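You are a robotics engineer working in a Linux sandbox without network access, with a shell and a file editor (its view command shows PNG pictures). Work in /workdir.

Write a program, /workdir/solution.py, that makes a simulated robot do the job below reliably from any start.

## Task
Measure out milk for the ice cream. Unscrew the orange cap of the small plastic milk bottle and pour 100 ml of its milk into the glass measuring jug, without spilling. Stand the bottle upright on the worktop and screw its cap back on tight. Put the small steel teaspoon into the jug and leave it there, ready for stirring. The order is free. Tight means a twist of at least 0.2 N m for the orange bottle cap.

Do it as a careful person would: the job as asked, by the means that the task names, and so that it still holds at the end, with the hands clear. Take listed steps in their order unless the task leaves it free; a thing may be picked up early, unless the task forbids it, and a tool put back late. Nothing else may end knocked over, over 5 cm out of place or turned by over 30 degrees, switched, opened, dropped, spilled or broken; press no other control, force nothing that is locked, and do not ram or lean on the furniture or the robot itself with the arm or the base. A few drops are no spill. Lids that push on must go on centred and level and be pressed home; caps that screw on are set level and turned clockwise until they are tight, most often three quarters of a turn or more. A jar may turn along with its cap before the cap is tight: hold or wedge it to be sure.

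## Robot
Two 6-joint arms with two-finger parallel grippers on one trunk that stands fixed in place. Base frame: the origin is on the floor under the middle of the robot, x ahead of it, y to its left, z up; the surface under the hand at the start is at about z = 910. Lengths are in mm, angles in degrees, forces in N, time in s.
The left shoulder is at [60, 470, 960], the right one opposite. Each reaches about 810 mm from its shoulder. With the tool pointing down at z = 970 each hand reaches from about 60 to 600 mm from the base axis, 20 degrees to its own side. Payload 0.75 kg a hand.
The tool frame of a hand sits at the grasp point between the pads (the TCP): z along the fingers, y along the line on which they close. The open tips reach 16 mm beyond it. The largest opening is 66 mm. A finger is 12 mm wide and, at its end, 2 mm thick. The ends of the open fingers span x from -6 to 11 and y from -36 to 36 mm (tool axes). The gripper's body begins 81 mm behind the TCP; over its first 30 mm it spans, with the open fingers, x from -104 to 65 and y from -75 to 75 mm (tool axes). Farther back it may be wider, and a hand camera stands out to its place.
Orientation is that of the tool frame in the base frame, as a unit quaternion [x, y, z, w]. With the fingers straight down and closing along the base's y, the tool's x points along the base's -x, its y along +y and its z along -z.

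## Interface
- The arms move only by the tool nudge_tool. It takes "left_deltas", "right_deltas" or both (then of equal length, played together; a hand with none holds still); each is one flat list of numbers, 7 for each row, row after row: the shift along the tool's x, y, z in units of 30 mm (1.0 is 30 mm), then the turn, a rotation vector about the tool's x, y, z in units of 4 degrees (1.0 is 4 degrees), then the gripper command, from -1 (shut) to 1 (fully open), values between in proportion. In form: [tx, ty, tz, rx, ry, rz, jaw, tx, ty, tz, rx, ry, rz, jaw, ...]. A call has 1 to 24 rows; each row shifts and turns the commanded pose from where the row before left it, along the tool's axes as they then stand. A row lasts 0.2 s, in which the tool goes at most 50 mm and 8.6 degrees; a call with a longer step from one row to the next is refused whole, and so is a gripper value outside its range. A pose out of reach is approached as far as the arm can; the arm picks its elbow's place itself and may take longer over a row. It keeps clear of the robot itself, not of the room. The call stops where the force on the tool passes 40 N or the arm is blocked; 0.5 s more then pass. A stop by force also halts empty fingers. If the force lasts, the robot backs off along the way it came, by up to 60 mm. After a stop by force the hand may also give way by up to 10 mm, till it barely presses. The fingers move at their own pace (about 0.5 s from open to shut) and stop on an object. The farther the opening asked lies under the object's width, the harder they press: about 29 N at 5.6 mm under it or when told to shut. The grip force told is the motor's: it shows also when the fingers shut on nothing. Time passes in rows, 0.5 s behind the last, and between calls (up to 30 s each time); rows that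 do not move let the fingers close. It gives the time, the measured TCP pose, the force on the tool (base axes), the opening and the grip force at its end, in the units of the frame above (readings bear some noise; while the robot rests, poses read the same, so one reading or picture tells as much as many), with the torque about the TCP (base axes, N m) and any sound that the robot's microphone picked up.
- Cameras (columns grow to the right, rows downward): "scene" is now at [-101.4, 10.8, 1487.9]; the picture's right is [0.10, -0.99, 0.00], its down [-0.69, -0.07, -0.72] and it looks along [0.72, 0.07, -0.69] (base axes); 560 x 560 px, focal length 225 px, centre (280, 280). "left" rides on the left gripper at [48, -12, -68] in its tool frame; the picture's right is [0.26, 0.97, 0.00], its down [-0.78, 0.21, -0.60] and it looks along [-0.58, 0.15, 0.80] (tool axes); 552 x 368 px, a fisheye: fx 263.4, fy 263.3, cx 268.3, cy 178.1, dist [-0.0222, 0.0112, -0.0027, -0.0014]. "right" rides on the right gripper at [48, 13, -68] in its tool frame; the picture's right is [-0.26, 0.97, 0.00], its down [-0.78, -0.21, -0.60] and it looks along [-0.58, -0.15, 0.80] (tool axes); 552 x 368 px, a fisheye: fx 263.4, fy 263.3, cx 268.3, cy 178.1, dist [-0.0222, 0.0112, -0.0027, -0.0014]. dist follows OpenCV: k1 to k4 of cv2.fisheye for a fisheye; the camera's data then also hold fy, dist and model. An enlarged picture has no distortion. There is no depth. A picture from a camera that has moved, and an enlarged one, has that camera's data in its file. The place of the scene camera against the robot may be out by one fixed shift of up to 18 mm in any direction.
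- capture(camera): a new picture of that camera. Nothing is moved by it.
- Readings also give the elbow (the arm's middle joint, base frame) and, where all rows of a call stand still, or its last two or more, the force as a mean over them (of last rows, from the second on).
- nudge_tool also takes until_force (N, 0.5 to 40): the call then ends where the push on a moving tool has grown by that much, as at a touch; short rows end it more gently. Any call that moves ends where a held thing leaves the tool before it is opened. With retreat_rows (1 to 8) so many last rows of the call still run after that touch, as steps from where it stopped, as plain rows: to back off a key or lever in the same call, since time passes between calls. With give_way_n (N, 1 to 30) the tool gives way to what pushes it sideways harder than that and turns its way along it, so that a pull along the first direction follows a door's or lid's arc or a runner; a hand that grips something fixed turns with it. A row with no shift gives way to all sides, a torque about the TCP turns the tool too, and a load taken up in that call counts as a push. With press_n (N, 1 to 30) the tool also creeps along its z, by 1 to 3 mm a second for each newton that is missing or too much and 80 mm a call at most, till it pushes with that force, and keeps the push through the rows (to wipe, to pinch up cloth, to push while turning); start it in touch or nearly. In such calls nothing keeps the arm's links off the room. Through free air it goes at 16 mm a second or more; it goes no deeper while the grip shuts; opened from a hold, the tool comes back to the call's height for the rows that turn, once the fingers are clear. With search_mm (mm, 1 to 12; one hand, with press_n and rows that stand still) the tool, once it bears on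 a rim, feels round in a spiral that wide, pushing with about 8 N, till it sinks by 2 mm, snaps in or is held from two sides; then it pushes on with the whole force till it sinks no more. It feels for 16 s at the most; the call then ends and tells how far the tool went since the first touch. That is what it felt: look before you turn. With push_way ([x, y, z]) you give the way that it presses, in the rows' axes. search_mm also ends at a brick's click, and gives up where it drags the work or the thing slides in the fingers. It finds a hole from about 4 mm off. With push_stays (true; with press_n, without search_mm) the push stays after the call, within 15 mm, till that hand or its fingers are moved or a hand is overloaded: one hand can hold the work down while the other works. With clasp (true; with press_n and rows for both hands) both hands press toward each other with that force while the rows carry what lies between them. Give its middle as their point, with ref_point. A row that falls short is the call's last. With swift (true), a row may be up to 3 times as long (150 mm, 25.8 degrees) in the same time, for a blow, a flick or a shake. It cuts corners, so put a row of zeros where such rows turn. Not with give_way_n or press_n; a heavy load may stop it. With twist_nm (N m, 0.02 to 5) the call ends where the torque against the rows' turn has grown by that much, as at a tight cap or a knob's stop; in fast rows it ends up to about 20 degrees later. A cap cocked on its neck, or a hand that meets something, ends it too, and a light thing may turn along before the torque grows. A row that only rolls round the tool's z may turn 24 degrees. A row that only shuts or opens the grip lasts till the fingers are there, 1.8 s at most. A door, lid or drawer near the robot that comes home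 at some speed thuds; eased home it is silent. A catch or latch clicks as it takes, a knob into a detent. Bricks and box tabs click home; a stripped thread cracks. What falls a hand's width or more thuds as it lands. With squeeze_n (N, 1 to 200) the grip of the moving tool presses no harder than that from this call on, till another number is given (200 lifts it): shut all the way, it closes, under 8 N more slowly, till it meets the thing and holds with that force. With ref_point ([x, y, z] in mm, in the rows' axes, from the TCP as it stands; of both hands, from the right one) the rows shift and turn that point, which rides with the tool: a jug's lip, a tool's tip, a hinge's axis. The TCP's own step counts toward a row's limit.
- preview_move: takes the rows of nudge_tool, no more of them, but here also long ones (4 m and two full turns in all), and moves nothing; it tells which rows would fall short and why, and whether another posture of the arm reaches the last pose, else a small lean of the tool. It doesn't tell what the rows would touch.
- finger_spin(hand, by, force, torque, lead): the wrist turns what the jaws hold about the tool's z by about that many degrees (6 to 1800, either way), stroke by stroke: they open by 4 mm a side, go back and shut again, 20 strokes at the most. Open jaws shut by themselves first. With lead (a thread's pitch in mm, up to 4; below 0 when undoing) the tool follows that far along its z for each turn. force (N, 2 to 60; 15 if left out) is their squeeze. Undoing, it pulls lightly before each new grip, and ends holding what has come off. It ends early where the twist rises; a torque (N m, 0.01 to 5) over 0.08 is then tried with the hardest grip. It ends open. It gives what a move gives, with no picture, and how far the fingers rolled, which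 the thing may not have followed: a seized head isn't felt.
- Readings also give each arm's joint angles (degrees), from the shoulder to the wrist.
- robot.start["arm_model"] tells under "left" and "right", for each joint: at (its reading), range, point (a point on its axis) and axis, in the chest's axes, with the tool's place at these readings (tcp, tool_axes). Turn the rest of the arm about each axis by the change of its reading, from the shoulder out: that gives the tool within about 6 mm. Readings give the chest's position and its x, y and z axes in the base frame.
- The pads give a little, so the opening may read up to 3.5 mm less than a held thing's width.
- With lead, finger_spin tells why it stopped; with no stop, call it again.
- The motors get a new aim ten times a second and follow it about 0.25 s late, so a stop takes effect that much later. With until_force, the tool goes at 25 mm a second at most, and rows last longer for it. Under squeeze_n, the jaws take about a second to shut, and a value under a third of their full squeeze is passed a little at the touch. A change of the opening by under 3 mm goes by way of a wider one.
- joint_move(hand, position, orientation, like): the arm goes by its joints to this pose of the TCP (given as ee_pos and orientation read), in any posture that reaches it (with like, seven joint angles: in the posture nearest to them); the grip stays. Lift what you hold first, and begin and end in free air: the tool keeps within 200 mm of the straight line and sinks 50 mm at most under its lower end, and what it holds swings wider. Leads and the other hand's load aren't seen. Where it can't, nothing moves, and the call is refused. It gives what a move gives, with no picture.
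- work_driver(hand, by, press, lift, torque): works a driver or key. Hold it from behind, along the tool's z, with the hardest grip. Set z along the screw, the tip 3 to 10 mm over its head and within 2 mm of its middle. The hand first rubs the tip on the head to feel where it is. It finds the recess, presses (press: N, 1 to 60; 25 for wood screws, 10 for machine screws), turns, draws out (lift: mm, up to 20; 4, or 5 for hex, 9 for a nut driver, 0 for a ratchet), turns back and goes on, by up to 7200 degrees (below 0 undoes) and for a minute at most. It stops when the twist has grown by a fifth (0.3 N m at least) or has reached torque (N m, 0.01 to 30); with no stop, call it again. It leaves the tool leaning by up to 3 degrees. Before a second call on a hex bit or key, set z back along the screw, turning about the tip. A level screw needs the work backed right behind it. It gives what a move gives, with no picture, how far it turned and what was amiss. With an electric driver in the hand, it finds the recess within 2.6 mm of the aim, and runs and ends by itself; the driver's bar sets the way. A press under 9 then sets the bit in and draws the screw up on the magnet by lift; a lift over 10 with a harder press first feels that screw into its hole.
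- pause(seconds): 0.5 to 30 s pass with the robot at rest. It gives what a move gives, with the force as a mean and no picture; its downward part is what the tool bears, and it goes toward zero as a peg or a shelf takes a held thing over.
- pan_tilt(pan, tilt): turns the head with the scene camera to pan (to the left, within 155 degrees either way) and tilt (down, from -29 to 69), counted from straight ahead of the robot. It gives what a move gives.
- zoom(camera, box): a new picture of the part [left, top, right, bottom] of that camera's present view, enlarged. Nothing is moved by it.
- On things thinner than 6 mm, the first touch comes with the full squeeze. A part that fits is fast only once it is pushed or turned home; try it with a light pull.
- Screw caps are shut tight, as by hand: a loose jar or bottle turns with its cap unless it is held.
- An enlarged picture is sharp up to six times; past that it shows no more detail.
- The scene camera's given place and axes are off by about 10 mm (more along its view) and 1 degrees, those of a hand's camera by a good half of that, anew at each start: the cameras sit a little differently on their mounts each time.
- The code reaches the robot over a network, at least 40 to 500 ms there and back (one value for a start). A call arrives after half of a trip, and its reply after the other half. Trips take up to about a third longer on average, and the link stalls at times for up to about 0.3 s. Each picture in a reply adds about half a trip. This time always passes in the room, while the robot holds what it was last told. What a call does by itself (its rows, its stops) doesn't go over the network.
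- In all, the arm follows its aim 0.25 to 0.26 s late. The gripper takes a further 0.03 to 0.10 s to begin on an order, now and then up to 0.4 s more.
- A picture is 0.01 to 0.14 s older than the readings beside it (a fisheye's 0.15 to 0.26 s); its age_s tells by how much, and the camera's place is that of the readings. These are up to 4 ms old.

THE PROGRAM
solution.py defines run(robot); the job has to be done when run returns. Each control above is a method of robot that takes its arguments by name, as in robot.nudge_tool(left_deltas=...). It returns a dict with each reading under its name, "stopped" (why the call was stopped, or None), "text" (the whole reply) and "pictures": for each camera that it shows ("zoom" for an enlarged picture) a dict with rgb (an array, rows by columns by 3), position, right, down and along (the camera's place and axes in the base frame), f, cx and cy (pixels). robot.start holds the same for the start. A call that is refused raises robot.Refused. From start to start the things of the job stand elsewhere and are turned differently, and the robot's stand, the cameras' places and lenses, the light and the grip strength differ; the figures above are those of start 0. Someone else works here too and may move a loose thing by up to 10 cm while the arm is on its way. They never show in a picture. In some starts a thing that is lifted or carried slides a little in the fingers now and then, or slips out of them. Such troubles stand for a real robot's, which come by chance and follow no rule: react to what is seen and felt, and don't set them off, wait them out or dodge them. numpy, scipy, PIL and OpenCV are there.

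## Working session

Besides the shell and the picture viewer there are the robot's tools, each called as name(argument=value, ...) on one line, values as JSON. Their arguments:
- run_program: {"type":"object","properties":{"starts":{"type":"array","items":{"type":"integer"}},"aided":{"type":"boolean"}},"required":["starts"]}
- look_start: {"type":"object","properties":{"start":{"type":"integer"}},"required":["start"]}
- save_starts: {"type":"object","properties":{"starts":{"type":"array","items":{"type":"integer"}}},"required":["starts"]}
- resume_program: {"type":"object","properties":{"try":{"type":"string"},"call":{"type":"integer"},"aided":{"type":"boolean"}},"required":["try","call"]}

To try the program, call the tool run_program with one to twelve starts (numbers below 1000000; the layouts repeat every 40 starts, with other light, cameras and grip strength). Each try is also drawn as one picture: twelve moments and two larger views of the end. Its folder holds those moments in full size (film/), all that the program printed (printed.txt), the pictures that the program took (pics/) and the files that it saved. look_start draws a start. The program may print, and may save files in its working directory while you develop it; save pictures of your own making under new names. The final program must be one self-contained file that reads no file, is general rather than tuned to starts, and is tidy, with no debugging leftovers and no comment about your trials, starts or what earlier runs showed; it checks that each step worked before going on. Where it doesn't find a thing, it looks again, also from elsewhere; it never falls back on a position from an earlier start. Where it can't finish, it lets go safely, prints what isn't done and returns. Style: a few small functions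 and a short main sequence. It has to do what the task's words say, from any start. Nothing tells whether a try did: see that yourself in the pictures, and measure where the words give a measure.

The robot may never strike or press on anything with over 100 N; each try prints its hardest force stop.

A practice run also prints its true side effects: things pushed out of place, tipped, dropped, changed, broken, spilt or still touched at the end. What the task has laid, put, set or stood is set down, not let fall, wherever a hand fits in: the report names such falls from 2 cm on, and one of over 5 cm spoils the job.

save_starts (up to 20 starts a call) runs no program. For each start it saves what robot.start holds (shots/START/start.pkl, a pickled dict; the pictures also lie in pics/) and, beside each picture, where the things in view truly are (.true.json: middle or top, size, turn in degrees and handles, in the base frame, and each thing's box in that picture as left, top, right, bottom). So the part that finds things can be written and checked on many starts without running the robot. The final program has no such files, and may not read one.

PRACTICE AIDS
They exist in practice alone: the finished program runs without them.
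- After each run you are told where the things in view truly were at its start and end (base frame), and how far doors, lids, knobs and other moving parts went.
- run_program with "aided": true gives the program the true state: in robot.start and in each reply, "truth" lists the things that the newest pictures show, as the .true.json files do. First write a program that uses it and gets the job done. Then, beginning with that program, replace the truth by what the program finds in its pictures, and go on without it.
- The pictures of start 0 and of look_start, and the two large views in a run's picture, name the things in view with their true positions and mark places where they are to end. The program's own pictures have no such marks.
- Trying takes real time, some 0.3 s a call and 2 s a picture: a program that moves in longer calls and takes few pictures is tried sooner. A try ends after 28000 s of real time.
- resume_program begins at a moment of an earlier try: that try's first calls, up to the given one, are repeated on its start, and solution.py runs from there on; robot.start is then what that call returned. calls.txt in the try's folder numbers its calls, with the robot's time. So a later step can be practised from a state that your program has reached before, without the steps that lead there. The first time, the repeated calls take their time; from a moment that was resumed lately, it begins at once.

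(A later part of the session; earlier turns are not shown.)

run_program(starts=[41,42,45,50,55,60,62,67], aided=true)

```text
start 41: the program ran to its end; ended at 18 s after 12 calls; force stops 0; side effects: none; picture: runs/024_start41/film.png
truly, at the start (base frame, mm): small milk bottle middle [538.0, -357.0, 1000.0], turned 29.0 degrees; glass measuring jug middle [589.0, -43.0, 968.0], turned -93.0 degrees; quartz worktop top [630.0, -90.0, 910.0], turned -90.0 degrees; teaspoon middle [406.0, 71.0, 917.0], turned 154.0 degrees; orange bottle cap middle [538.0, -357.0, 1085.0], turned 29.0 degrees; steel pot middle [661.0, 416.0, 1000.0], turned -64.0 degrees; black pot trivet middle [620.0, 500.0, 919.0], turned -90.0 degrees; top left drawer unit drawer middle [472.0, 572.0, 779.0], slid to 0.0 (shut 0.0, open 475.0); short wooden spoon middle [610.0, 662.0, 918.0], turned 0.0 degrees
truly, at the end (base frame, mm): small milk bottle middle [538.0, -357.0, 1000.0], turned 29.0 degrees; glass measuring jug middle [589.0, -43.0, 968.0], turned -93.0 degrees; quartz worktop top [630.0, -90.0, 910.0], turned -90.0 degrees; teaspoon middle [406.0, 71.0, 917.0], turned 154.0 degrees; orange bottle cap middle [538.0, -357.0, 1085.0], turned 29.0 degrees; short whisk middle [720.0, 278.0, 937.0], turned 2.0 degrees; latex finger cot middle [766.0, -49.0, 916.0], turned -28.0 degrees
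truly, parts that move: top left drawer unit drawer slides from 0 (shut) to 475 (open) mm: 0 at the start, 0 to 0 on the way, 0 at the end
[ 37.93 175.6 ] [382.85 354.99]
  13.8 l lean10 p=[ 437.6   66.4 1044.1] dp=[ 3.8 -0.1 -0.9] dR=[ 0.5 -0.4  0.1] q=[  47   37   38   -1   95 -159] F=[-19.1  21.8 -11.9] Mz=0.01 w=66.0 g=0.2  
  17.0 l lean10 p=[438.9  58.  973. ] dp=[-3.2  0.4 -3.1] dR=[0.4 0.6 0. ] q=[  47   37   52    0   82 -159] F=[ 6.  -6.4  6.6] Mz=0.0 w=66.0 g=0.2

start 42: the program ran to its end; ended at 8 s after 11 calls; force stops 0; side effects: none; picture: runs/024_start42/film.png
truly, at the start (base frame, mm): small milk bottle middle [490.0, 34.0, 1000.0], turned 94.0 degrees; glass measuring jug middle [673.0, 197.0, 968.0], turned -73.0 degrees; quartz worktop top [680.0, 110.0, 910.0], turned -90.0 degrees; teaspoon middle [338.0, 224.0, 917.0], turned -50.0 degrees; top right drawer unit drawer middle [522.0, -556.0, 779.0], slid to 0.0 (shut 0.0, open 475.0)
truly, at the end (base frame, mm): small milk bottle middle [490.0, 34.0, 1000.0], turned 94.0 degrees; glass measuring jug middle [673.0, 197.0, 968.0], turned -73.0 degrees; quartz worktop top [680.0, 110.0, 910.0], turned -90.0 degrees; teaspoon middle [338.0, 224.0, 917.0], turned -50.0 degrees; orange bottle cap middle [490.0, 34.0, 1085.0], turned 94.0 degrees; top right drawer unit drawer middle [522.0, -556.0, 779.0], slid to 0.0 (shut 0.0, open 475.0)
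truly, parts that move: top right drawer unit drawer slides from 0 (shut) to 475 (open) mm: 0 at the start, 0 to 0 on the way, 0 at the end
[189.66 170.23] [620.43 393.29]
   4.9 l lean0 p=[ 307.4  261.7 1047.6] dp=[0.3 0.9 0.6] dR=[ 0.4 -0.   0.3] q=[ 40  -7 100   0  87  -9] F=[1.  1.5 5.9] Mz=0.02 w=66.0 g=0.1  
   7.0 l lean0 p=[306.3 260.9 978.8] dp=[-0.8  0.1  1.8] dR=[-0.  -0.4 -0.3] q=[ 40  -5 111   0  73 -10] F=[ 1.2 -0.1  6.2] Mz=0.01 w=66.0 g=0.1

start 45: the program ran to its end; ended at 12 s after 11 calls; force stops 0; side effects: none; picture: runs/024_start45/film.png
truly, at the start (base frame, mm): small milk bottle middle [520.0, -85.0, 1000.0], turned 115.0 degrees; glass measuring jug middle [610.0, 139.0, 968.0], turned 93.0 degrees; quartz worktop top [630.0, 60.0, 910.0], turned -90.0 degrees; teaspoon middle [458.0, 82.0, 917.0], turned -97.0 degrees; steel pot middle [661.0, 566.0, 1000.0], turned -64.0 degrees; black pot trivet middle [620.0, 650.0, 919.0], turned -90.0 degrees; top right drawer unit drawer middle [472.0, -606.0, 779.0], slid to 0.0 (shut 0.0, open 475.0)
truly, at the end (base frame, mm): small milk bottle middle [520.0, -85.0, 1000.0], turned 115.0 degrees; glass measuring jug middle [610.0, 139.0, 968.0], turned 93.0 degrees; quartz worktop top [630.0, 60.0, 910.0], turned -90.0 degrees; teaspoon middle [458.0, 82.0, 917.0], turned -97.0 degrees; orange bottle cap middle [520.0, -85.0, 1085.0], turned 115.0 degrees; latex finger cot middle [766.0, 101.0, 916.0], turned -28.0 degrees; short whisk middle [720.0, 428.0, 937.0], turned 2.0 degrees; top right drawer unit drawer middle [472.0, -606.0, 779.0], slid to 0.0 (shut 0.0, open 475.0); sealed sugar pouch middle [843.0, -103.0, 1033.0], turned -132.0 degrees
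truly, parts that move: top right drawer unit drawer slides from 0 (shut) to 475 (open) mm: 0 at the start, 0 to 0 on the way, 0 at the end
[ 98.85 255.27] [486.45 408.42]
   8.1 l lean10 p=[ 447.4  143.8 1043.8] dp=[ 0.8 -0.4 -1.2] dR=[ 0.5 -0.   0.2] q=[ 40  23  61   0  86 -57] F=[-12.3  12.   -4.6] Mz=0.03 w=65.9 g=0.1  
  11.1 l lean0 p=[464.8 131.3 978.1] dp=[1.  1.7 1.1] dR=[ 0.3 -0.2  0. ] q=[ 40  37  50   0  93 -57] F=[-20.2  16.   -7.6] Mz=0.04 w=65.9 g=0.1

start 50: the program ran to its end; ended at 7 s after 11 calls; force stops 0; side effects: none; picture: runs/024_start50/film.png
truly, at the start (base frame, mm): small milk bottle middle [446.0, -112.0, 1000.0], turned -41.0 degrees; glass measuring jug middle [517.0, 120.0, 968.0], turned -13.0 degrees; quartz worktop top [630.0, -40.0, 910.0], turned -90.0 degrees; teaspoon middle [302.0, 77.0, 917.0], turned -20.0 degrees; steel pot middle [661.0, 466.0, 1000.0], turned -64.0 degrees; orange bottle cap middle [446.0, -112.0, 1085.0], turned -41.0 degrees; black pot trivet middle [620.0, 550.0, 919.0], turned -90.0 degrees; top left drawer unit drawer middle [472.0, 622.0, 779.0], slid to 0.0 (shut 0.0, open 475.0)
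truly, at the end (base frame, mm): small milk bottle middle [446.0, -112.0, 1000.0], turned -41.0 degrees; glass measuring jug middle [517.0, 120.0, 968.0], turned -13.0 degrees; quartz worktop top [630.0, -40.0, 910.0], turned -90.0 degrees; teaspoon middle [350.0, 17.0, 917.0], turned -27.0 degrees; orange bottle cap middle [446.0, -112.0, 1085.0], turned -41.0 degrees
truly, parts that move: top left drawer unit drawer slides from 0 (shut) to 475 (open) mm: 0 at the start, 0 to 0 on the way, 0 at the end
[ 85.4  209.64] [497.93 370.75]
   5.5 l lean0 p=[ 254.7   93.3 1045.1] dp=[-2.2 -0.1 -1.9] dR=[ 0.3 -0.2  0.3] q=[63 13 76  0 91 43] F=[-7.  14.7 -5.4] Mz=0.01 w=66.1 g=0.1  
   7.1 l lean0 p=[257.4  94.9 976.4] dp=[ 0.5  1.5 -0.6] dR=[ 0.2 -0.2 -0.3] q=[62 14 88  0 79 42] F=[ 0.3 -2.   6.1] Mz=0.02 w=66.1 g=0.1

start 55: the program ran to its end; ended at 14 s after 13 calls; force stops 0; side effects: none; picture: runs/024_start55/film.png
truly, at the start (base frame, mm): small milk bottle middle [630.0, -294.0, 1000.0], turned -89.0 degrees; glass measuring jug middle [606.0, -120.0, 968.0], turned -111.0 degrees; quartz worktop top [680.0, -190.0, 910.0], turned -90.0 degrees; teaspoon middle [414.0, 29.0, 917.0], turned -163.0 degrees; orange bottle cap middle [630.0, -294.0, 1085.0], turned -89.0 degrees; kitchen scale tare button middle [574.0, 630.0, 929.0], slid to -0.0 (shut 0.0, open 2.0); steel pot middle [711.0, 316.0, 1000.0], turned -64.0 degrees; top left drawer unit drawer middle [522.0, 472.0, 779.0], slid to 0.0 (shut 0.0, open 475.0); black pot trivet middle [670.0, 400.0, 919.0], turned -90.0 degrees
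truly, at the end (base frame, mm): small milk bottle middle [630.0, -294.0, 1000.0], turned -89.0 degrees; glass measuring jug middle [606.0, -120.0, 968.0], turned -111.0 degrees; quartz worktop top [680.0, -190.0, 910.0], turned -90.0 degrees; teaspoon middle [371.0, -7.0, 917.0], turned -159.0 degrees; short whisk middle [770.0, 178.0, 937.0], turned 2.0 degrees; orange bottle cap middle [630.0, -294.0, 1085.0], turned -89.0 degrees; steel pot middle [711.0, 316.0, 1000.0], turned -64.0 degrees
truly, parts that move: kitchen scale tare button slides from 0 (shut) to 2 (open) mm: -0 at the start, -0 to -0 on the way, -0 at the end; top left drawer unit drawer slides from 0 (shut) to 475 (open) mm: 0 at the start, 0 to 0 on the way, 0 at the end
   2.8 r  p=[ 296.1 -469.8 1163. ] dp=[-3.9  0.2  5. ] dR=[ 0.5 -1.4 -0.1] q=[  0 -21  91   0 108   0] F=[10.8  2.2 11.5] Mz=-0.02 w=66.3 g=0.0  
[  9.45 212.4 ] [363.49 405.66]
  11.6 l lean20 p=[ 430.2   76.2 1038.8] dp=[ 0.7  0.7 -0.4] dR=[ 0.5 -0.2  0.1] q=[  47   23   64   -1   73 -116] F=[-13.3  14.2  -4.9] Mz=0.04 w=66.0 g=0.1  
  13.4 l lean10 p=[451.3  49.8 975.6] dp=[-1.5 -0.8 -0.5] dR=[ 0.3 -0.4 -0.3] q=[  47   40   45    0   84 -116] F=[-18.2  19.7  -6.3] Mz=0.04 w=66.0 g=0.0

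start 60: the program ran to its end; ended at 9 s after 11 calls; force stops 0; side effects: none; picture: runs/024_start60/film.png
truly, at the start (base frame, mm): small milk bottle middle [589.0, -282.0, 1000.0], turned -108.0 degrees; glass measuring jug middle [577.0, -5.0, 968.0], turned 179.0 degrees; teaspoon middle [387.0, 203.0, 917.0], turned 107.0 degrees; orange bottle cap middle [589.0, -282.0, 1085.0], turned -108.0 degrees; steel pot middle [661.0, 466.0, 1000.0], turned -64.0 degrees; black pot trivet middle [620.0, 550.0, 919.0], turned -90.0 degrees; top left drawer unit drawer middle [472.0, 622.0, 779.0], slid to 0.0 (shut 0.0, open 475.0)
truly, at the end (base frame, mm): small milk bottle middle [589.0, -282.0, 1000.0], turned -108.0 degrees; glass measuring jug middle [577.0, -5.0, 968.0], turned 179.0 degrees; quartz worktop top [630.0, -40.0, 910.0], turned -90.0 degrees; teaspoon middle [387.0, 203.0, 917.0], turned 107.0 degrees; short whisk middle [720.0, 328.0, 937.0], turned 2.0 degrees; orange bottle cap middle [589.0, -282.0, 1085.0], turned -108.0 degrees; latex finger cot middle [766.0, 1.0, 916.0], turned -28.0 degrees; steel pot middle [661.0, 466.0, 1000.0], turned -64.0 degrees
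truly, parts that move: top left drawer unit drawer slides from 0 (shut) to 475 (open) mm: 0 at the start, 0 to 0 on the way, 0 at the end
[ 62.87 169.75] [500.1  347.34]
   6.3 l lean0 p=[ 400.9  157.2 1047.7] dp=[-0.1  0.1  0.7] dR=[ 0.3 -0.1 -0.2] q=[ 43  21  63   0  96 149] F=[-14.6  13.8  -8.2] Mz=-0.02 w=66.0 g=0.1  
   8.3 l lean0 p=[402.3 156.  975.8] dp=[ 1.3 -1.1 -1.2] dR=[ 0.2 -0.3  0.1] q=[ 43  22  76   0  82 150] F=[ 3.4 -3.3  6.9] Mz=-0.02 w=66.0 g=0.0

start 62: the program ran to its end; ended at 7 s after 11 calls; force stops 0; side effects: none; picture: runs/024_start62/film.png
truly, at the start (base frame, mm): small milk bottle middle [475.0, -77.0, 1000.0], turned 58.0 degrees; glass measuring jug middle [613.0, 235.0, 968.0], turned 175.0 degrees; quartz worktop top [630.0, 60.0, 910.0], turned -90.0 degrees; teaspoon middle [514.0, 82.0, 917.0], turned -2.0 degrees; steel pot middle [661.0, 566.0, 1000.0], turned -64.0 degrees; black pot trivet middle [620.0, 650.0, 919.0], turned -90.0 degrees; orange bottle cap middle [475.0, -77.0, 1085.0], turned 58.0 degrees; top right drawer unit drawer middle [472.0, -606.0, 779.0], slid to 0.0 (shut 0.0, open 475.0)
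truly, at the end (base frame, mm): small milk bottle middle [475.0, -77.0, 1000.0], turned 58.0 degrees; glass measuring jug middle [613.0, 235.0, 968.0], turned 175.0 degrees; quartz worktop top [630.0, 60.0, 910.0], turned -90.0 degrees; teaspoon middle [514.0, 82.0, 917.0], turned -2.0 degrees; orange bottle cap middle [475.0, -77.0, 1085.0], turned 58.0 degrees; latex finger cot middle [766.0, 101.0, 916.0], turned -28.0 degrees; short whisk middle [720.0, 428.0, 937.0], turned 2.0 degrees; sealed sugar pouch middle [843.0, -103.0, 1033.0], turned -132.0 degrees; top right drawer unit drawer middle [472.0, -606.0, 779.0], slid to 0.0 (shut 0.0, open 475.0); salep powder bag middle [922.0, 35.0, 918.0], turned -90.0 degrees
truly, parts that move: top right drawer unit drawer slides from 0 (shut) to 475 (open) mm: 0 at the start, 0 to 0 on the way, 0 at the end
[112.49 214.3 ] [464.72 352.64]
   5.6 l lean10 p=[ 449.6   99.5 1045.1] dp=[-0.1  0.3  0.1] dR=[ 0.2  0.  -0.1] q=[44 32 47  0 92 42] F=[-20.1  19.3  -9.8] Mz=0.02 w=66.0 g=0.0  
   7.2 l lean10 p=[458.   89.3 976.8] dp=[-0.5 -1.6  0.7] dR=[ 0.2  0.  -0.1] q=[44 34 57  0 80 42] F=[ 3.3 -3.3  7.3] Mz=-0.01 w=66.0 g=0.1

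start 67: the program ran to its end; ended at 10 s after 12 calls; force stops 0; side effects: none; picture: runs/024_start67/film.png
truly, at the start (base frame, mm): small milk bottle middle [653.0, -325.0, 1000.0], turned 140.0 degrees; glass measuring jug middle [645.0, -82.0, 968.0], turned 92.0 degrees; quartz worktop top [630.0, -240.0, 910.0], turned -90.0 degrees; teaspoon middle [339.0, -199.0, 917.0], turned -65.0 degrees; kitchen scale tare button middle [524.0, 580.0, 929.0], slid to -0.0 (shut 0.0, open 2.0); orange bottle cap middle [653.0, -325.0, 1085.0], turned 140.0 degrees; steel pot middle [661.0, 266.0, 1000.0], turned -64.0 degrees; short wooden spoon middle [610.0, 512.0, 918.0], turned 0.0 degrees; black pot trivet middle [620.0, 350.0, 919.0], turned -90.0 degrees; top left drawer unit drawer middle [472.0, 422.0, 779.0], slid to 0.0 (shut 0.0, open 475.0); kitchen scale middle [610.0, 635.0, 919.0], turned -90.0 degrees
truly, at the end (base frame, mm): small milk bottle middle [653.0, -325.0, 1000.0], turned 140.0 degrees; glass measuring jug middle [645.0, -82.0, 968.0], turned 92.0 degrees; quartz worktop top [630.0, -240.0, 910.0], turned -90.0 degrees; teaspoon middle [339.0, -199.0, 917.0], turned -65.0 degrees; kitchen scale tare button middle [524.0, 580.0, 929.0], slid to -0.0 (shut 0.0, open 2.0); orange bottle cap middle [653.0, -325.0, 1085.0], turned 140.0 degrees; steel pot middle [661.0, 266.0, 1000.0], turned -64.0 degrees; short wooden spoon middle [610.0, 512.0, 918.0], turned 0.0 degrees; top left drawer unit drawer middle [472.0, 422.0, 779.0], slid to 0.0 (shut 0.0, open 475.0); kitchen scale middle [610.0, 635.0, 919.0], turned -90.0 degrees
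truly, parts that move: kitchen scale tare button slides from 0 (shut) to 2 (open) mm: -0 at the start, -0 to -0 on the way, -0 at the end; top left drawer unit drawer slides from 0 (shut) to 475 (open) mm: 0 at the start, 0 to 0 on the way, 0 at the end
   2.9 r  p=[ 297.5 -469.3 1161.9] dp=[-2.5  0.7  3.9] dR=[ 0.6 -0.9 -0.1] q=[  0 -20  91   1 109   0] F=[12.   0.7 10.7] Mz=-0.01 w=66.0 g=0.0  
[ 98.64 178.98] [446.4  325.96]
   7.7 r lean0 p=[ 317.9 -155.8 1049.1] dp=[-0.8 -0.3  2.1] dR=[-0.2 -0.3  0.3] q=[ 51   9  81   0  90 115] F=[-10.1 -13.3  -6.7] Mz=0.05 w=66.0 g=0.0  
   9.4 r lean0 p=[ 317.4 -154.4  976.1] dp=[-1.3  1.1 -0.9] dR=[ 0.1  0.1 -0.1] q=[ 51  11  92   0  77 116] F=[1.  1.7 6.2] Mz=0.01 w=66.0 g=0.1
```

```bash
cd /workdir; ls; ls dev runs; wc -l dev/*.py
```

```text
dev
pics
runs
shots
solution.py
start0
tab.py
dev:
base.py
bot.py
cal.py
cal2.py
common.py
core.py
fing.py
fing2.py
hand.py
mk.sh
mont.py
s011.pkl
show.sh
t1.py
t10.py
t11.py
t12.py
t2.py
t3.py
t4.py
t5.py
t6.py
t7.py
t8.py
t9.py
vis.py

runs:
002_start1
004_start3
005_start0
006_start0
007_start0
008_start0
009_start3
010_start0
011_start0
012_start0
013_start0
014_start0
015_start0
016_start0
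017_start0
018_start0
019_start0
020_start0
021_start0
022_start0
023_start0
024_start41
024_start42
024_start45
024_start50
024_start55
024_start60
024_start62
024_start67
   80 dev/base.py
   24 dev/bot.py
   13 dev/cal.py
   10 dev/cal2.py
   31 dev/common.py
   35 dev/core.py
   21 dev/fing.py
   43 dev/fing2.py
   83 dev/hand.py
   14 dev/mont.py
   26 dev/t1.py
   14 dev/t10.py
    5 dev/t11.py
   15 dev/t12.py
   26 dev/t2.py
   51 dev/t3.py
    6 dev/t4.py
   21 dev/t5.py
    6 dev/t6.py
   13 dev/t7.py
    7 dev/t8.py
   14 dev/t9.py
  124 dev/vis.py
  682 total
```

```bash
cd /workdir; cat dev/core.py dev/vis.py
```

```text
import numpy as np, json, cv2, time, pickle
from scipy import ndimage
from scipy.optimize import least_squares
from scipy.spatial.transform import Rotation as Rot
np.set_printoptions(precision=2,suppress=True,linewidth=200)
LOG=[]
UP,FORE,HAND,BEND=305.9,300.0,200.0,11.31
R0=np.array([[0,0,1.],[0,1,0],[-1,0,0]])
Z=np.array([0,0,1.])
TOP=910
def rot(ax,d):
    c,s=np.cos(np.radians(d)),np.sin(np.radians(d))
    return np.array({'x':[[1,0,0],[0,c,-s],[0,s,c]],'y':[[c,0,s],[0,1,0],[-s,0,c]],'z':[[c,-s,0],[s,c,0],[0,0,1]]}[ax])
def side(a,p): return rot('z',a)@rot('y',p)@R0
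def angles(R): return np.degrees(Rot.from_matrix(R).as_rotvec())
def fk(s,q):
    B=rot('z',s*q[0]); Fm=B@rot('y',q[1]+q[2]-90)
    R=Fm@rot('x',s*q[3])@rot('y',q[4])@rot('x',s*q[5])@R0
    p=np.array([60,-470*s,960])+B@rot('y',q[1]+BEND)@[0,0,UP]+Fm[:,0]*FORE+R[:,2]*HAND
    return p,R
def ik(s,p,R):
    w=p-R[:,2]*HAND-[60,-470*s,960]
    yaw=np.degrees(np.arctan2(w[1],w[0])); r=np.hypot(w[0],w[1]); D=np.linalg.norm(w)
    a=np.degrees(np.arccos(np.clip((UP**2+D*D-FORE**2)/(2*UP*D),-1,1))); b=np.degrees(np.arccos(np.clip((FORE**2+D*D-UP**2)/(2*FORE*D),-1,1)))
    el=np.degrees(np.arctan2(w[2],r))
    q2=90-el-a-BEND; dip=b-el
    M=(rot('z',yaw)@rot('y',dip)).T@R@R0.T
    e=np.degrees([np.arctan2(M[1,0],-M[2,0]),np.arccos(np.clip(M[0,0],-1,1)),np.arctan2(M[0,1],M[0,2])])
    return np.array([s*yaw,q2,dip+90-q2,s*e[0],e[1],s*e[2]])
def q6(q): return np.array(q)[[0,1,3,4,5,6]]
def truth(r): return {t['name']:t for t in r.get('truth',[])}
def zoom_at(robot,v,X,h,cam='scene'):
    u,w=v.project(X); H,W=v.rgb.shape[:2]
    u=min(max(u,h),W-h); w=min(max(w,h),H-h)
    return robot.zoom(camera=cam,box=[int(u-h),int(w-h),int(u+h),int(w+h)])
from scipy.optimize import least_squares
from scipy import ndimage
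def unit(v): return v/np.linalg.norm(v,axis=-1,keepdims=True)
def turn(v): return Rot.from_rotvec(v,degrees=True).as_matrix()
class View:
    def __init__(s,pic):
        s.pic=pic; s.rgb=pic['rgb']; s.pos=np.array(pic['position'],float)
        s.axes=Rot.from_matrix(np.column_stack([pic['right'],pic['down'],pic['along']])).as_matrix()
        s.f,s.c=pic['f'],np.array([pic['cx'],pic['cy']]); s.k=pic.get('dist') if pic.get('model')=='fisheye' else None
        r,g,b=np.moveaxis(np.log(cv2.GaussianBlur(s.rgb.astype(np.float32),(0,0),.7)+8),2,0)
        s.ch={'dark':-(r+g+b)/3,'orange':r-b,'green':g-r}
        for k in s.ch: s.ch[k]=s.ch[k]-np.median(s.ch[k][r>np.median(r)])
        s.ch['label']=s.ch['dark']*.5+s.ch['green']
    def project(s,X):
        d=(np.asarray(X,float)-s.pos)@s.axes
        if s.k is None: return s.c+s.f*d[...,:2]/np.maximum(d[...,2:],1)
        r=np.linalg.norm(d[...,:2],axis=-1,keepdims=True)+1e-9; t=np.arctan2(r,d[...,2:])
        return s.c+s.f*d[...,:2]/r*t*np.polyval([*s.k[::-1],1],t*t)
    def ray(s,uv):
        a=(np.asarray(uv,float)-s.c)/s.f
        if s.k is not None:
            r=np.linalg.norm(a,axis=-1,keepdims=True)+1e-9; t=r
            for _ in range(5): t=r/np.polyval([*s.k[::-1],1],t*t)
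            return np.concatenate([a/r*np.sin(t),np.cos(t)],-1)@s.axes.T
        return unit(np.concatenate([a,np.ones_like(a[...,:1])],-1))@s.axes.T
    def at_height(s,uv,z):
        d=s.ray(uv); return s.pos+d*(z-s.pos[2])/d[...,2:]
    def sample(s,name,uv):
        return ndimage.map_coordinates(s.ch[name],[uv[...,1]-.5,uv[...,0]-.5],order=1,cval=np.nan)
def fit(view,model,x0,spread,reaches=(12,6,3,2),x_start=None,draw=None):
    """model(x) -> [(channel, least step, points on the edge, points a little inside)]"""
    x0=np.array(x0,float); x=x0.copy() if x_start is None else np.array(x_start,float); spread=np.array(spread,float)
    edge=lambda x:view.project(np.concatenate([c[2] for c in model(x)]))
    for reach in reaches:
        found,normals,good=[],[],[]
        t=np.arange(-reach-2,reach+2.1,.5)
        for name,least,pts,inner in model(x):
            uv=view.project(pts); n=unit(np.gradient(uv,axis=0))[:,::-1]*[1,-1]
            n*=np.sign(np.sum(n*(view.project(inner)-uv),1))[:,None]
            prof=view.sample(name,uv[:,None]+t[:,None]*n[:,None])
            step=np.nan_to_num(prof[:,6:]+prof[:,5:-1]+prof[:,4:-2]-prof[:,2:-4]-prof[:,1:-5]-prof[:,:-6])/3
            k=np.argmax((step*(1-.4*(t[3:-3]/reach)**2))[:,1:-1],1)+1; i=np.arange(len(k))
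            a,b,c=step[i,k-1],step[i,k],step[i,k+1]
            off=t[3:-3][k]+.25*np.clip((c-a)/np.maximum(2*b-a-c,1e-6),-2,2)
            found.append(uv+off[:,None]*n); normals.append(n); good.append(b>least)
        found,normals,good=map(np.concatenate,(found,normals,good))
        miss=lambda x:np.sum((edge(x)-found)*normals,1)[good]
        e0=miss(x); J=np.array([miss(x+d)-e0 for d in np.diag(spread*.01)]).T*100; u=np.zeros(len(x)); scale=max(reach/4,.5)
        for _ in range(8):
            w=1/(scale**2+(e0+J@u)**2)
            u=-np.linalg.solve(J.T*w@J+np.eye(len(x)),J.T*w@e0+(x-x0)/spread)
        x=x+u*spread
    err=np.sum((edge(x)-found)*normals,1); hit=good&(np.abs(err)<1.2)
    if draw is not None: draw.append((view,edge(x),found,good,hit))
    return x,hit.mean()
def picture(d,zoom=2):
    view,e,found,good,hit=d
    im=cv2.resize(view.rgb,None,fx=zoom,fy=zoom,interpolation=cv2.INTER_CUBIC)
    for p,q,g,h in zip(e,found,good,hit):
        if np.abs(p).max()<1e4:
            cv2.circle(im,tuple((p*zoom).astype(int)),1,(0,255,0) if h else (255,0,0) if g else (0,100,255),-1)
    return im
def save(name,im): cv2.imwrite(name,im[...,::-1])
def load(f):
    p=json.load(open(f.replace('.png','.json'))); p['rgb']=cv2.imread(f)[...,::-1].copy(); return p
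FINGER=np.array([[[14.4,49.7,-18],[8.2,37.1,12]],[[6,33,16.3],[0,33,16.3]],[[-3.5,33.4,12],[-18.6,37.5,-30]]])
def calibrate(pic,s,width=66,draw=None):
    v=View(pic); v.pos=np.array([47.6,12.7*s,-67.7])
    v.axes=Rot.from_matrix(np.array([[-.256*s,.9667,0],[-.7755,-.2054*s,-.597],[-.5771,-.1527*s,.8023]]).T).as_matrix()
    def model(x):
        out=[]; M=turn(x[3:]).T
        for sg in (1,-1):
            for (a,b),n,ins in zip(FINGER,(14,6,16),([-2,0,0],[0,0,-2],[2,0,0])):
                P=np.linspace(a,b,n)*[1,sg,1]
                out.append(('dark',.3,P@M+x[:3],(P+ins)@M+x[:3]))
        return out
    x,sc=fit(v,model,np.zeros(6),[5]*3+[.4]*3,(40,20,10,5,3),draw=draw)
    M=turn(x[3:]).T
    return M@(v.pos-x[:3]),M@v.axes,sc
def frame(foot,tilt,eye):
    up=turn([*tilt,0])[:,2]; d=eye-foot; h=d@up; out=d-h*up; D=np.linalg.norm(out); out=out/D; sd=np.cross(up,out)
    def pt(r,z,a):
        a=np.radians(np.atleast_1d(a))[:,None]
        return foot+np.reshape(z,(-1,1))*up+np.reshape(r,(-1,1))*(np.cos(a)*out+np.sin(a)*sd)
    return pt,h,D
def graze(r,D): return np.degrees(np.arccos(min(r/D,1)))
def cap_edges(pt,h,D,r=20.4,lo=166,hi=184):
    g=graze(r,D); out=[]
    for sg in (1,-1):
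        z=np.linspace(lo+3,hi-3,5); out.append(('orange',.2,pt(r,z,sg*g),pt(r-2,z,sg*g)))
    a=np.linspace(-g+12,g-12,14); out.append(('orange',.2,pt(r,lo,a),pt(r,lo+2,a)))
    if h>hi: a=np.linspace(g+12,348-g,14); out.append(('orange',.2,pt(r-.5,hi,a),pt(r-3,hi,a)))
    else: out.append(('orange',.2,pt(r-.3,hi-.3,a),pt(r,hi-3,a)))
    return out
def label_edges(pt,h,D,r=31.2,lo=19.5,hi=81.7):
    g=graze(r,D); out=[]
    for sg in (1,-1):
        z=np.linspace(lo+4,hi-4,14); out.append(('label',.1,pt(r,z,sg*g),pt(r-2,z,sg*g)))
    a=np.linspace(-g+15,g-15,16)
    return out+[('label',.15,pt(r,lo,a),pt(r,lo+2,a)),('label',.15,pt(r,hi,a),pt(r,hi-2,a))]

def cap_blobs(v):
    n,lab,st,_=cv2.connectedComponentsWithStats(cv2.morphologyEx(((v.ch['orange']>.75)&(v.ch['green']<-.38)&(v.ch['orange']+v.ch['green']>.15)).astype(np.uint8),cv2.MORPH_CLOSE,np.ones((3,3))))
    for i in np.argsort(-st[1:,4])[:8]+1:
        if st[i,4]<25: break
        rays=v.ray(np.argwhere(lab==i)[:,::-1]+.5); mid=unit(rays.mean(0)); sd=unit(np.cross(mid,[0,0,1])); up=np.cross(sd,mid)
        a,b=rays@sd,rays@up
        yield v.pos+unit(mid+sd*(a.max()+a.min())/2+up*(b.max()+b.min())/2)*41/(np.ptp(a)+.5/v.f)
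def bottle_model(v):
    def model(x):
        F=frame(x[:3]-turn([*x[3:5],0])[:,2]*175,x[3:5],v.pos)
        return cap_edges(*F)+label_edges(*F)
    return model
def find_bottle(v,near=None,within=150,draw=None):
    out=[(None,0,[None])]
    for c in cap_blobs(v):
        if near is not None and np.linalg.norm(c-near)>within: continue
        for t in [(0,0),(5,0),(-5,0),(0,5),(0,-5)]:
            dr=[]; x0=np.r_[c,0,0]
            out.append((*fit(v,bottle_model(v),x0,[20,20,20,5,5],(20,12,6,3,2),x0+np.r_[0,0,0,t],dr),dr))
            if out[-1][1]>.8: break
    x,sc,dr=max(out,key=lambda a:a[1])
    if draw is not None and x is not None: draw+=dr
    return x,sc
```

```bash
cd /workdir; cat dev/hand.py dev/common.py dev/mk.sh dev/mont.py
```

```text
class Hand:
    def __init__(s,robot,h):
        s.robot=robot; s.h=h; s.s=1 if h=='right' else -1
        s.slack=np.zeros(6); s.P=np.diag([1.5,1.5,1.5,2.5,2.5,2.5,500,500])**2; s.spot=np.zeros(2)
        s.read(robot.start); s.seen_q=s.q; s.sync(); s.jaw=1
        s.reset()
        s.eye,s.axes,sc=calibrate(robot.start['pictures'][h],s.s)
    def reset(s):
        s.lag=np.array([[.05,.15],[-.9,1.1],[-.1,.45],[0,.25],[0,.25],[.05,.2]]); s.L=np.array([np.diag([b,h])**2 for b,h in zip([.1,.4,.2,.2,.3,.2],[.05,.4,.1,.05,.05,.05])])
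    def doubt(s,k=1):
        s.L[:,0,0]+=(k*np.array([.2,1,.5,.5,.7,.3]))**2
    def sync(s):
        s.cp,s.cR=fk(s.s,s.q); s.aim=s.q.copy(); s.off=np.zeros(6)
    def read(s,r):
        s.last=r
        s.q=ik(s.s,np.array(r[s.h+'_ee_pos']),Rot.from_quat(r[s.h+'_orientation']).as_matrix())
        s.F=np.array(r[s.h+'_force']); s.M=np.array(r[s.h+'_moment']); s.w=r[s.h+'_width']
    @property
    def p(s): return fk(s.s,s.q+s.slack)[0]
    @property
    def R(s): return fk(s.s,s.q+s.slack)[1]
    def send(s,qs,**kw):
        rows=[]
        for q in qs:
            p,R=fk(s.s,q); d,rv=p-s.cp,angles(s.cR.T@R); n=int(max(np.linalg.norm(d)/45,np.linalg.norm(rv)/8))+1
            for _ in range(n):
                rows+=[*(s.cR.T@d/n/30),*(rv/n/4),s.jaw]; s.cR=s.cR@turn(rv/n)
            s.cp=p
        for i in range(0,len(rows),24*7):
            r=s.robot.nudge_tool(**{s.h+'_deltas':[float(v) for v in rows[i:i+24*7]]},**kw)
            s.read(r); LOG.append((s.h,s.q,q,s.F,s.M,r['stopped'],list(kw)))
            if r['stopped']: s.sync(); s.doubt(1.5); break
        return r
    def follow(s,qs,free=True,**kw):
        out=[]; prev=start=s.q; way=np.zeros(6)
        assert min(q[2] for q in qs)>22, 'out of reach'
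        for q in qs:
            d=q-prev; act=np.abs(d)>.12; prev=np.where(act,q,prev); way=np.where(act,np.sign(d),way)
            s.off=np.where(act,s.lag[:,0]+way*s.lag[:,1],s.off); out.append(q+s.off)
        r=s.send(out,**kw)
        if r['stopped']: return r
        s.aim=qs[-1]; far=np.linalg.norm(s.q-start)/60
        for j in np.flatnonzero(way*free):
            s.L[j]+=np.diag([.04+far*.3,.02+far*(.2 if j==1 else .04)])**2
            h=np.array([1,way[j]]); K=s.L[j]@h/(h@s.L[j]@h+(.15 if j<3 else .3)**2)
            s.lag[j]+=K*np.clip(s.aim[j]-s.q[j],-2,2); s.L[j]-=np.outer(K,h@s.L[j])
        return r
    def go(s,p=None,R=None,jaw=None,mm=20,deg=4,tag='',fix=0,tol=1.0,**kw):
        p0,Ra=fk(s.s,s.aim+s.slack)
        p=p0 if p is None else np.array(p,float); R=Ra if R is None else R
        if jaw is not None: s.jaw=jaw
        rv=angles(Ra.T@R); n=max(1,int(np.ceil(max(np.linalg.norm(p-p0)/mm,np.linalg.norm(rv)/deg))))
        r=s.follow([ik(s.s,p0+(p-p0)*t,Ra@turn(rv*t))-s.slack for t in np.arange(1,n+1)/n],**kw)
        for it in range(fix):
            if r['stopped'] or np.linalg.norm(s.p-p)<tol: break
            r=s.follow([s.aim],**kw)
        s.rep(tag); return r
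    def swing(s,p,R,tag=''):
        q=ik(s.s,p,R)-s.slack; fine=np.linspace(s.aim,q,200); P=[fk(s.s,a) for a in fine]
        cost=np.cumsum([0]+[max(np.linalg.norm(a[0]-b[0])/22,np.linalg.norm(angles(a[1].T@b[1]))/5) for a,b in zip(P,P[1:])])
        n=int(cost[-1])+1
        r=s.follow([s.aim+(q-s.aim)*t for t in np.interp(np.arange(1,n+1)/n*cost[-1],cost,np.linspace(0,1,200))]); s.rep(tag); return r
    def grip(s,jaw,**kw):
        s.jaw=jaw; r=s.send([ik(s.s,s.cp,s.cR)]*3,**kw); s.rep('grip'); return r
    def look(s):
        r=s.robot.capture(camera=s.h); v=View(r['pictures'][s.h]); v.pos=s.p+s.R@s.eye; v.axes=s.R@s.axes; s.truth=truth(r); return v
    def learn(s,x,new=False,tilt=(2,.35)):
        """x: cap middle and tilt of the standing bottle, as seen"""
        c,up=s.R.T@(x[:3]-s.p),s.R.T@turn([*x[3:5],0])[:,2]
        u=unit((x[:3]-s.p-s.R@s.eye)*[1,1,0]); A=np.array([u,np.cross(Z,u)])
        def h(st):
            p,R=fk(s.s,s.q+st[:6]); return np.r_[p+R@c-[*st[6:],TOP+175],np.degrees(A@R@up)]
        s.P[:6,:6]+=np.eye(6)*(.02+(np.linalg.norm(s.q-s.seen_q)/150)**2); s.seen_q=s.q
        if new or np.linalg.norm(x[:2]-s.spot)>20: s.P[6:]=0; s.P[:,6:]=0; s.P[6:,6:]=np.eye(2)*500**2; s.spot=x[:2]
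        st=np.r_[s.slack,s.spot]; e=h(st); H=np.array([h(st+d)-e for d in np.eye(8)*.01]).T*100
        K=s.P@H.T@np.linalg.inv(H@s.P@H.T+np.diag([2,2,2,*tilt])**2)
        st=st-K@e; s.P-=K@H@s.P; s.slack,s.spot=st[:6],st[6:]
        print('   learn',e,'->',h(st),'slack',s.slack,'spot',s.spot)
        return s.p+s.R@c
    def rep(s,tag=''):
        r=s.last; p,R=fk(s.s,s.aim+s.slack)
        extra=[l for l in r['text'].split('\n') if not l.startswith(('left_','right_','chest','head','time')) and 'allow a turn' not in l]
        print(f"{r['time']:6.1f} {s.h[0]} {tag} p={s.p.round(1)} dp={np.round(s.p-p,1)} dR={np.round(angles(s.R@R.T),1)} q={s.q.round().astype(int)} F={s.F} Mz={s.M[2]} w={s.w} g={r[s.h+'_gripper_force']} {r['stopped'] or ''} {extra or ''}")
N=[0]
def see(A,near,new=False,**kw):
    v=A.look(); D=[]
    dr=[]; x0=np.r_[near,0,0]; x,sc=fit(v,bottle_model(v),x0,[10,10,10,4,4],(12,6,3,2),draw=dr)
    if sc<.7:
        x2,sc2=find_bottle(v,near,draw=D)
        if sc2>sc: x,sc,dr=x2,sc2,D
    N[0]+=1; save(f'fit{N[0]:02d}.png',picture(dr[0],1)); print('   saw',x,round(sc,2))
    return A.learn(x,new,**kw)
def run(robot):
  try: run2(robot)
  finally: pickle.dump(LOG,open('log.pkl','wb'))

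H=175-68
def take(R,C,M,ds=(170,100,60,40)):
    for d in ds:
        R.go(C-[0,0,H]-M[:,2]*d,M,tag=f'd{d}',fix=3 if d<70 else 0); C=see(R,C,d==ds[0])
    R.go(C-[0,0,H]-M[:,2]*32,M,tag='d32',fix=3)
    R.go(C-[0,0,H]+M[:,2]*2,M,tag='in',mm=8)
    R.grip(-1); return C
def tell(A):
    T=A.truth
    print('   TRUE',[(n[:6],T[n]['centre'],T[n]['yaw'],T[n]['tilt']) for n in ('small milk bottle','orange bottle cap','teaspoon','glass measuring jug') if n in T])
def restore(robot):
    out=[]
    for h in ('right','left'):
        A=Hand.__new__(Hand); A.__dict__.update(STATE[h]); A.robot=robot; out.append(A)
    return out
def mark(name,*hands):
    pickle.dump({h.h:{k:({a:b for a,b in v.items() if a!='pictures'} if k=='last' else v) for k,v in h.__dict__.items() if k not in('robot',)} for h in hands},open(name+'.pkl','wb'))
    print('MARK',name,max(h.last['time'] for h in hands))
#!/bin/bash
# mk.sh test.py [state.pkl]
cd /workdir
cat dev/core.py dev/vis.py dev/hand.py > solution.py
if [ -n "$2" ]; then echo "import base64; STATE=pickle.loads(base64.b64decode('$(base64 -w0 $2)'))" >> solution.py; fi
cat dev/common.py $1 >> solution.py
import sys,glob
from PIL import Image,ImageDraw
# usage: mont.py out cols size files...
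out,cols,size=sys.argv[1],int(sys.argv[2]),int(sys.argv[3]); fs=sys.argv[4:]
ims=[Image.open(f).convert('RGB') for f in fs]
ims=[i.resize((size,int(i.height*size/i.width)),Image.LANCZOS) if i.width>=i.height else i.resize((int(i.width*size/i.height),size),Image.LANCZOS) for i in ims]
rows=[ims[i:i+cols] for i in range(0,len(ims),cols)]
im=Image.new('RGB',(size*min(cols,len(ims)),sum(max(i.height for i in r) for r in rows)))
y=0;k=0
for r in rows:
    for j,i in enumerate(r):
        im.paste(i,(j*size,y)); ImageDraw.Draw(im).text((j*size+3,y+3),'/'.join(fs[k].split('/')[-3::2]),fill=(255,0,255)); k+=1
    y+=max(i.height for i in r)
im.save(out); print(im.size)
```

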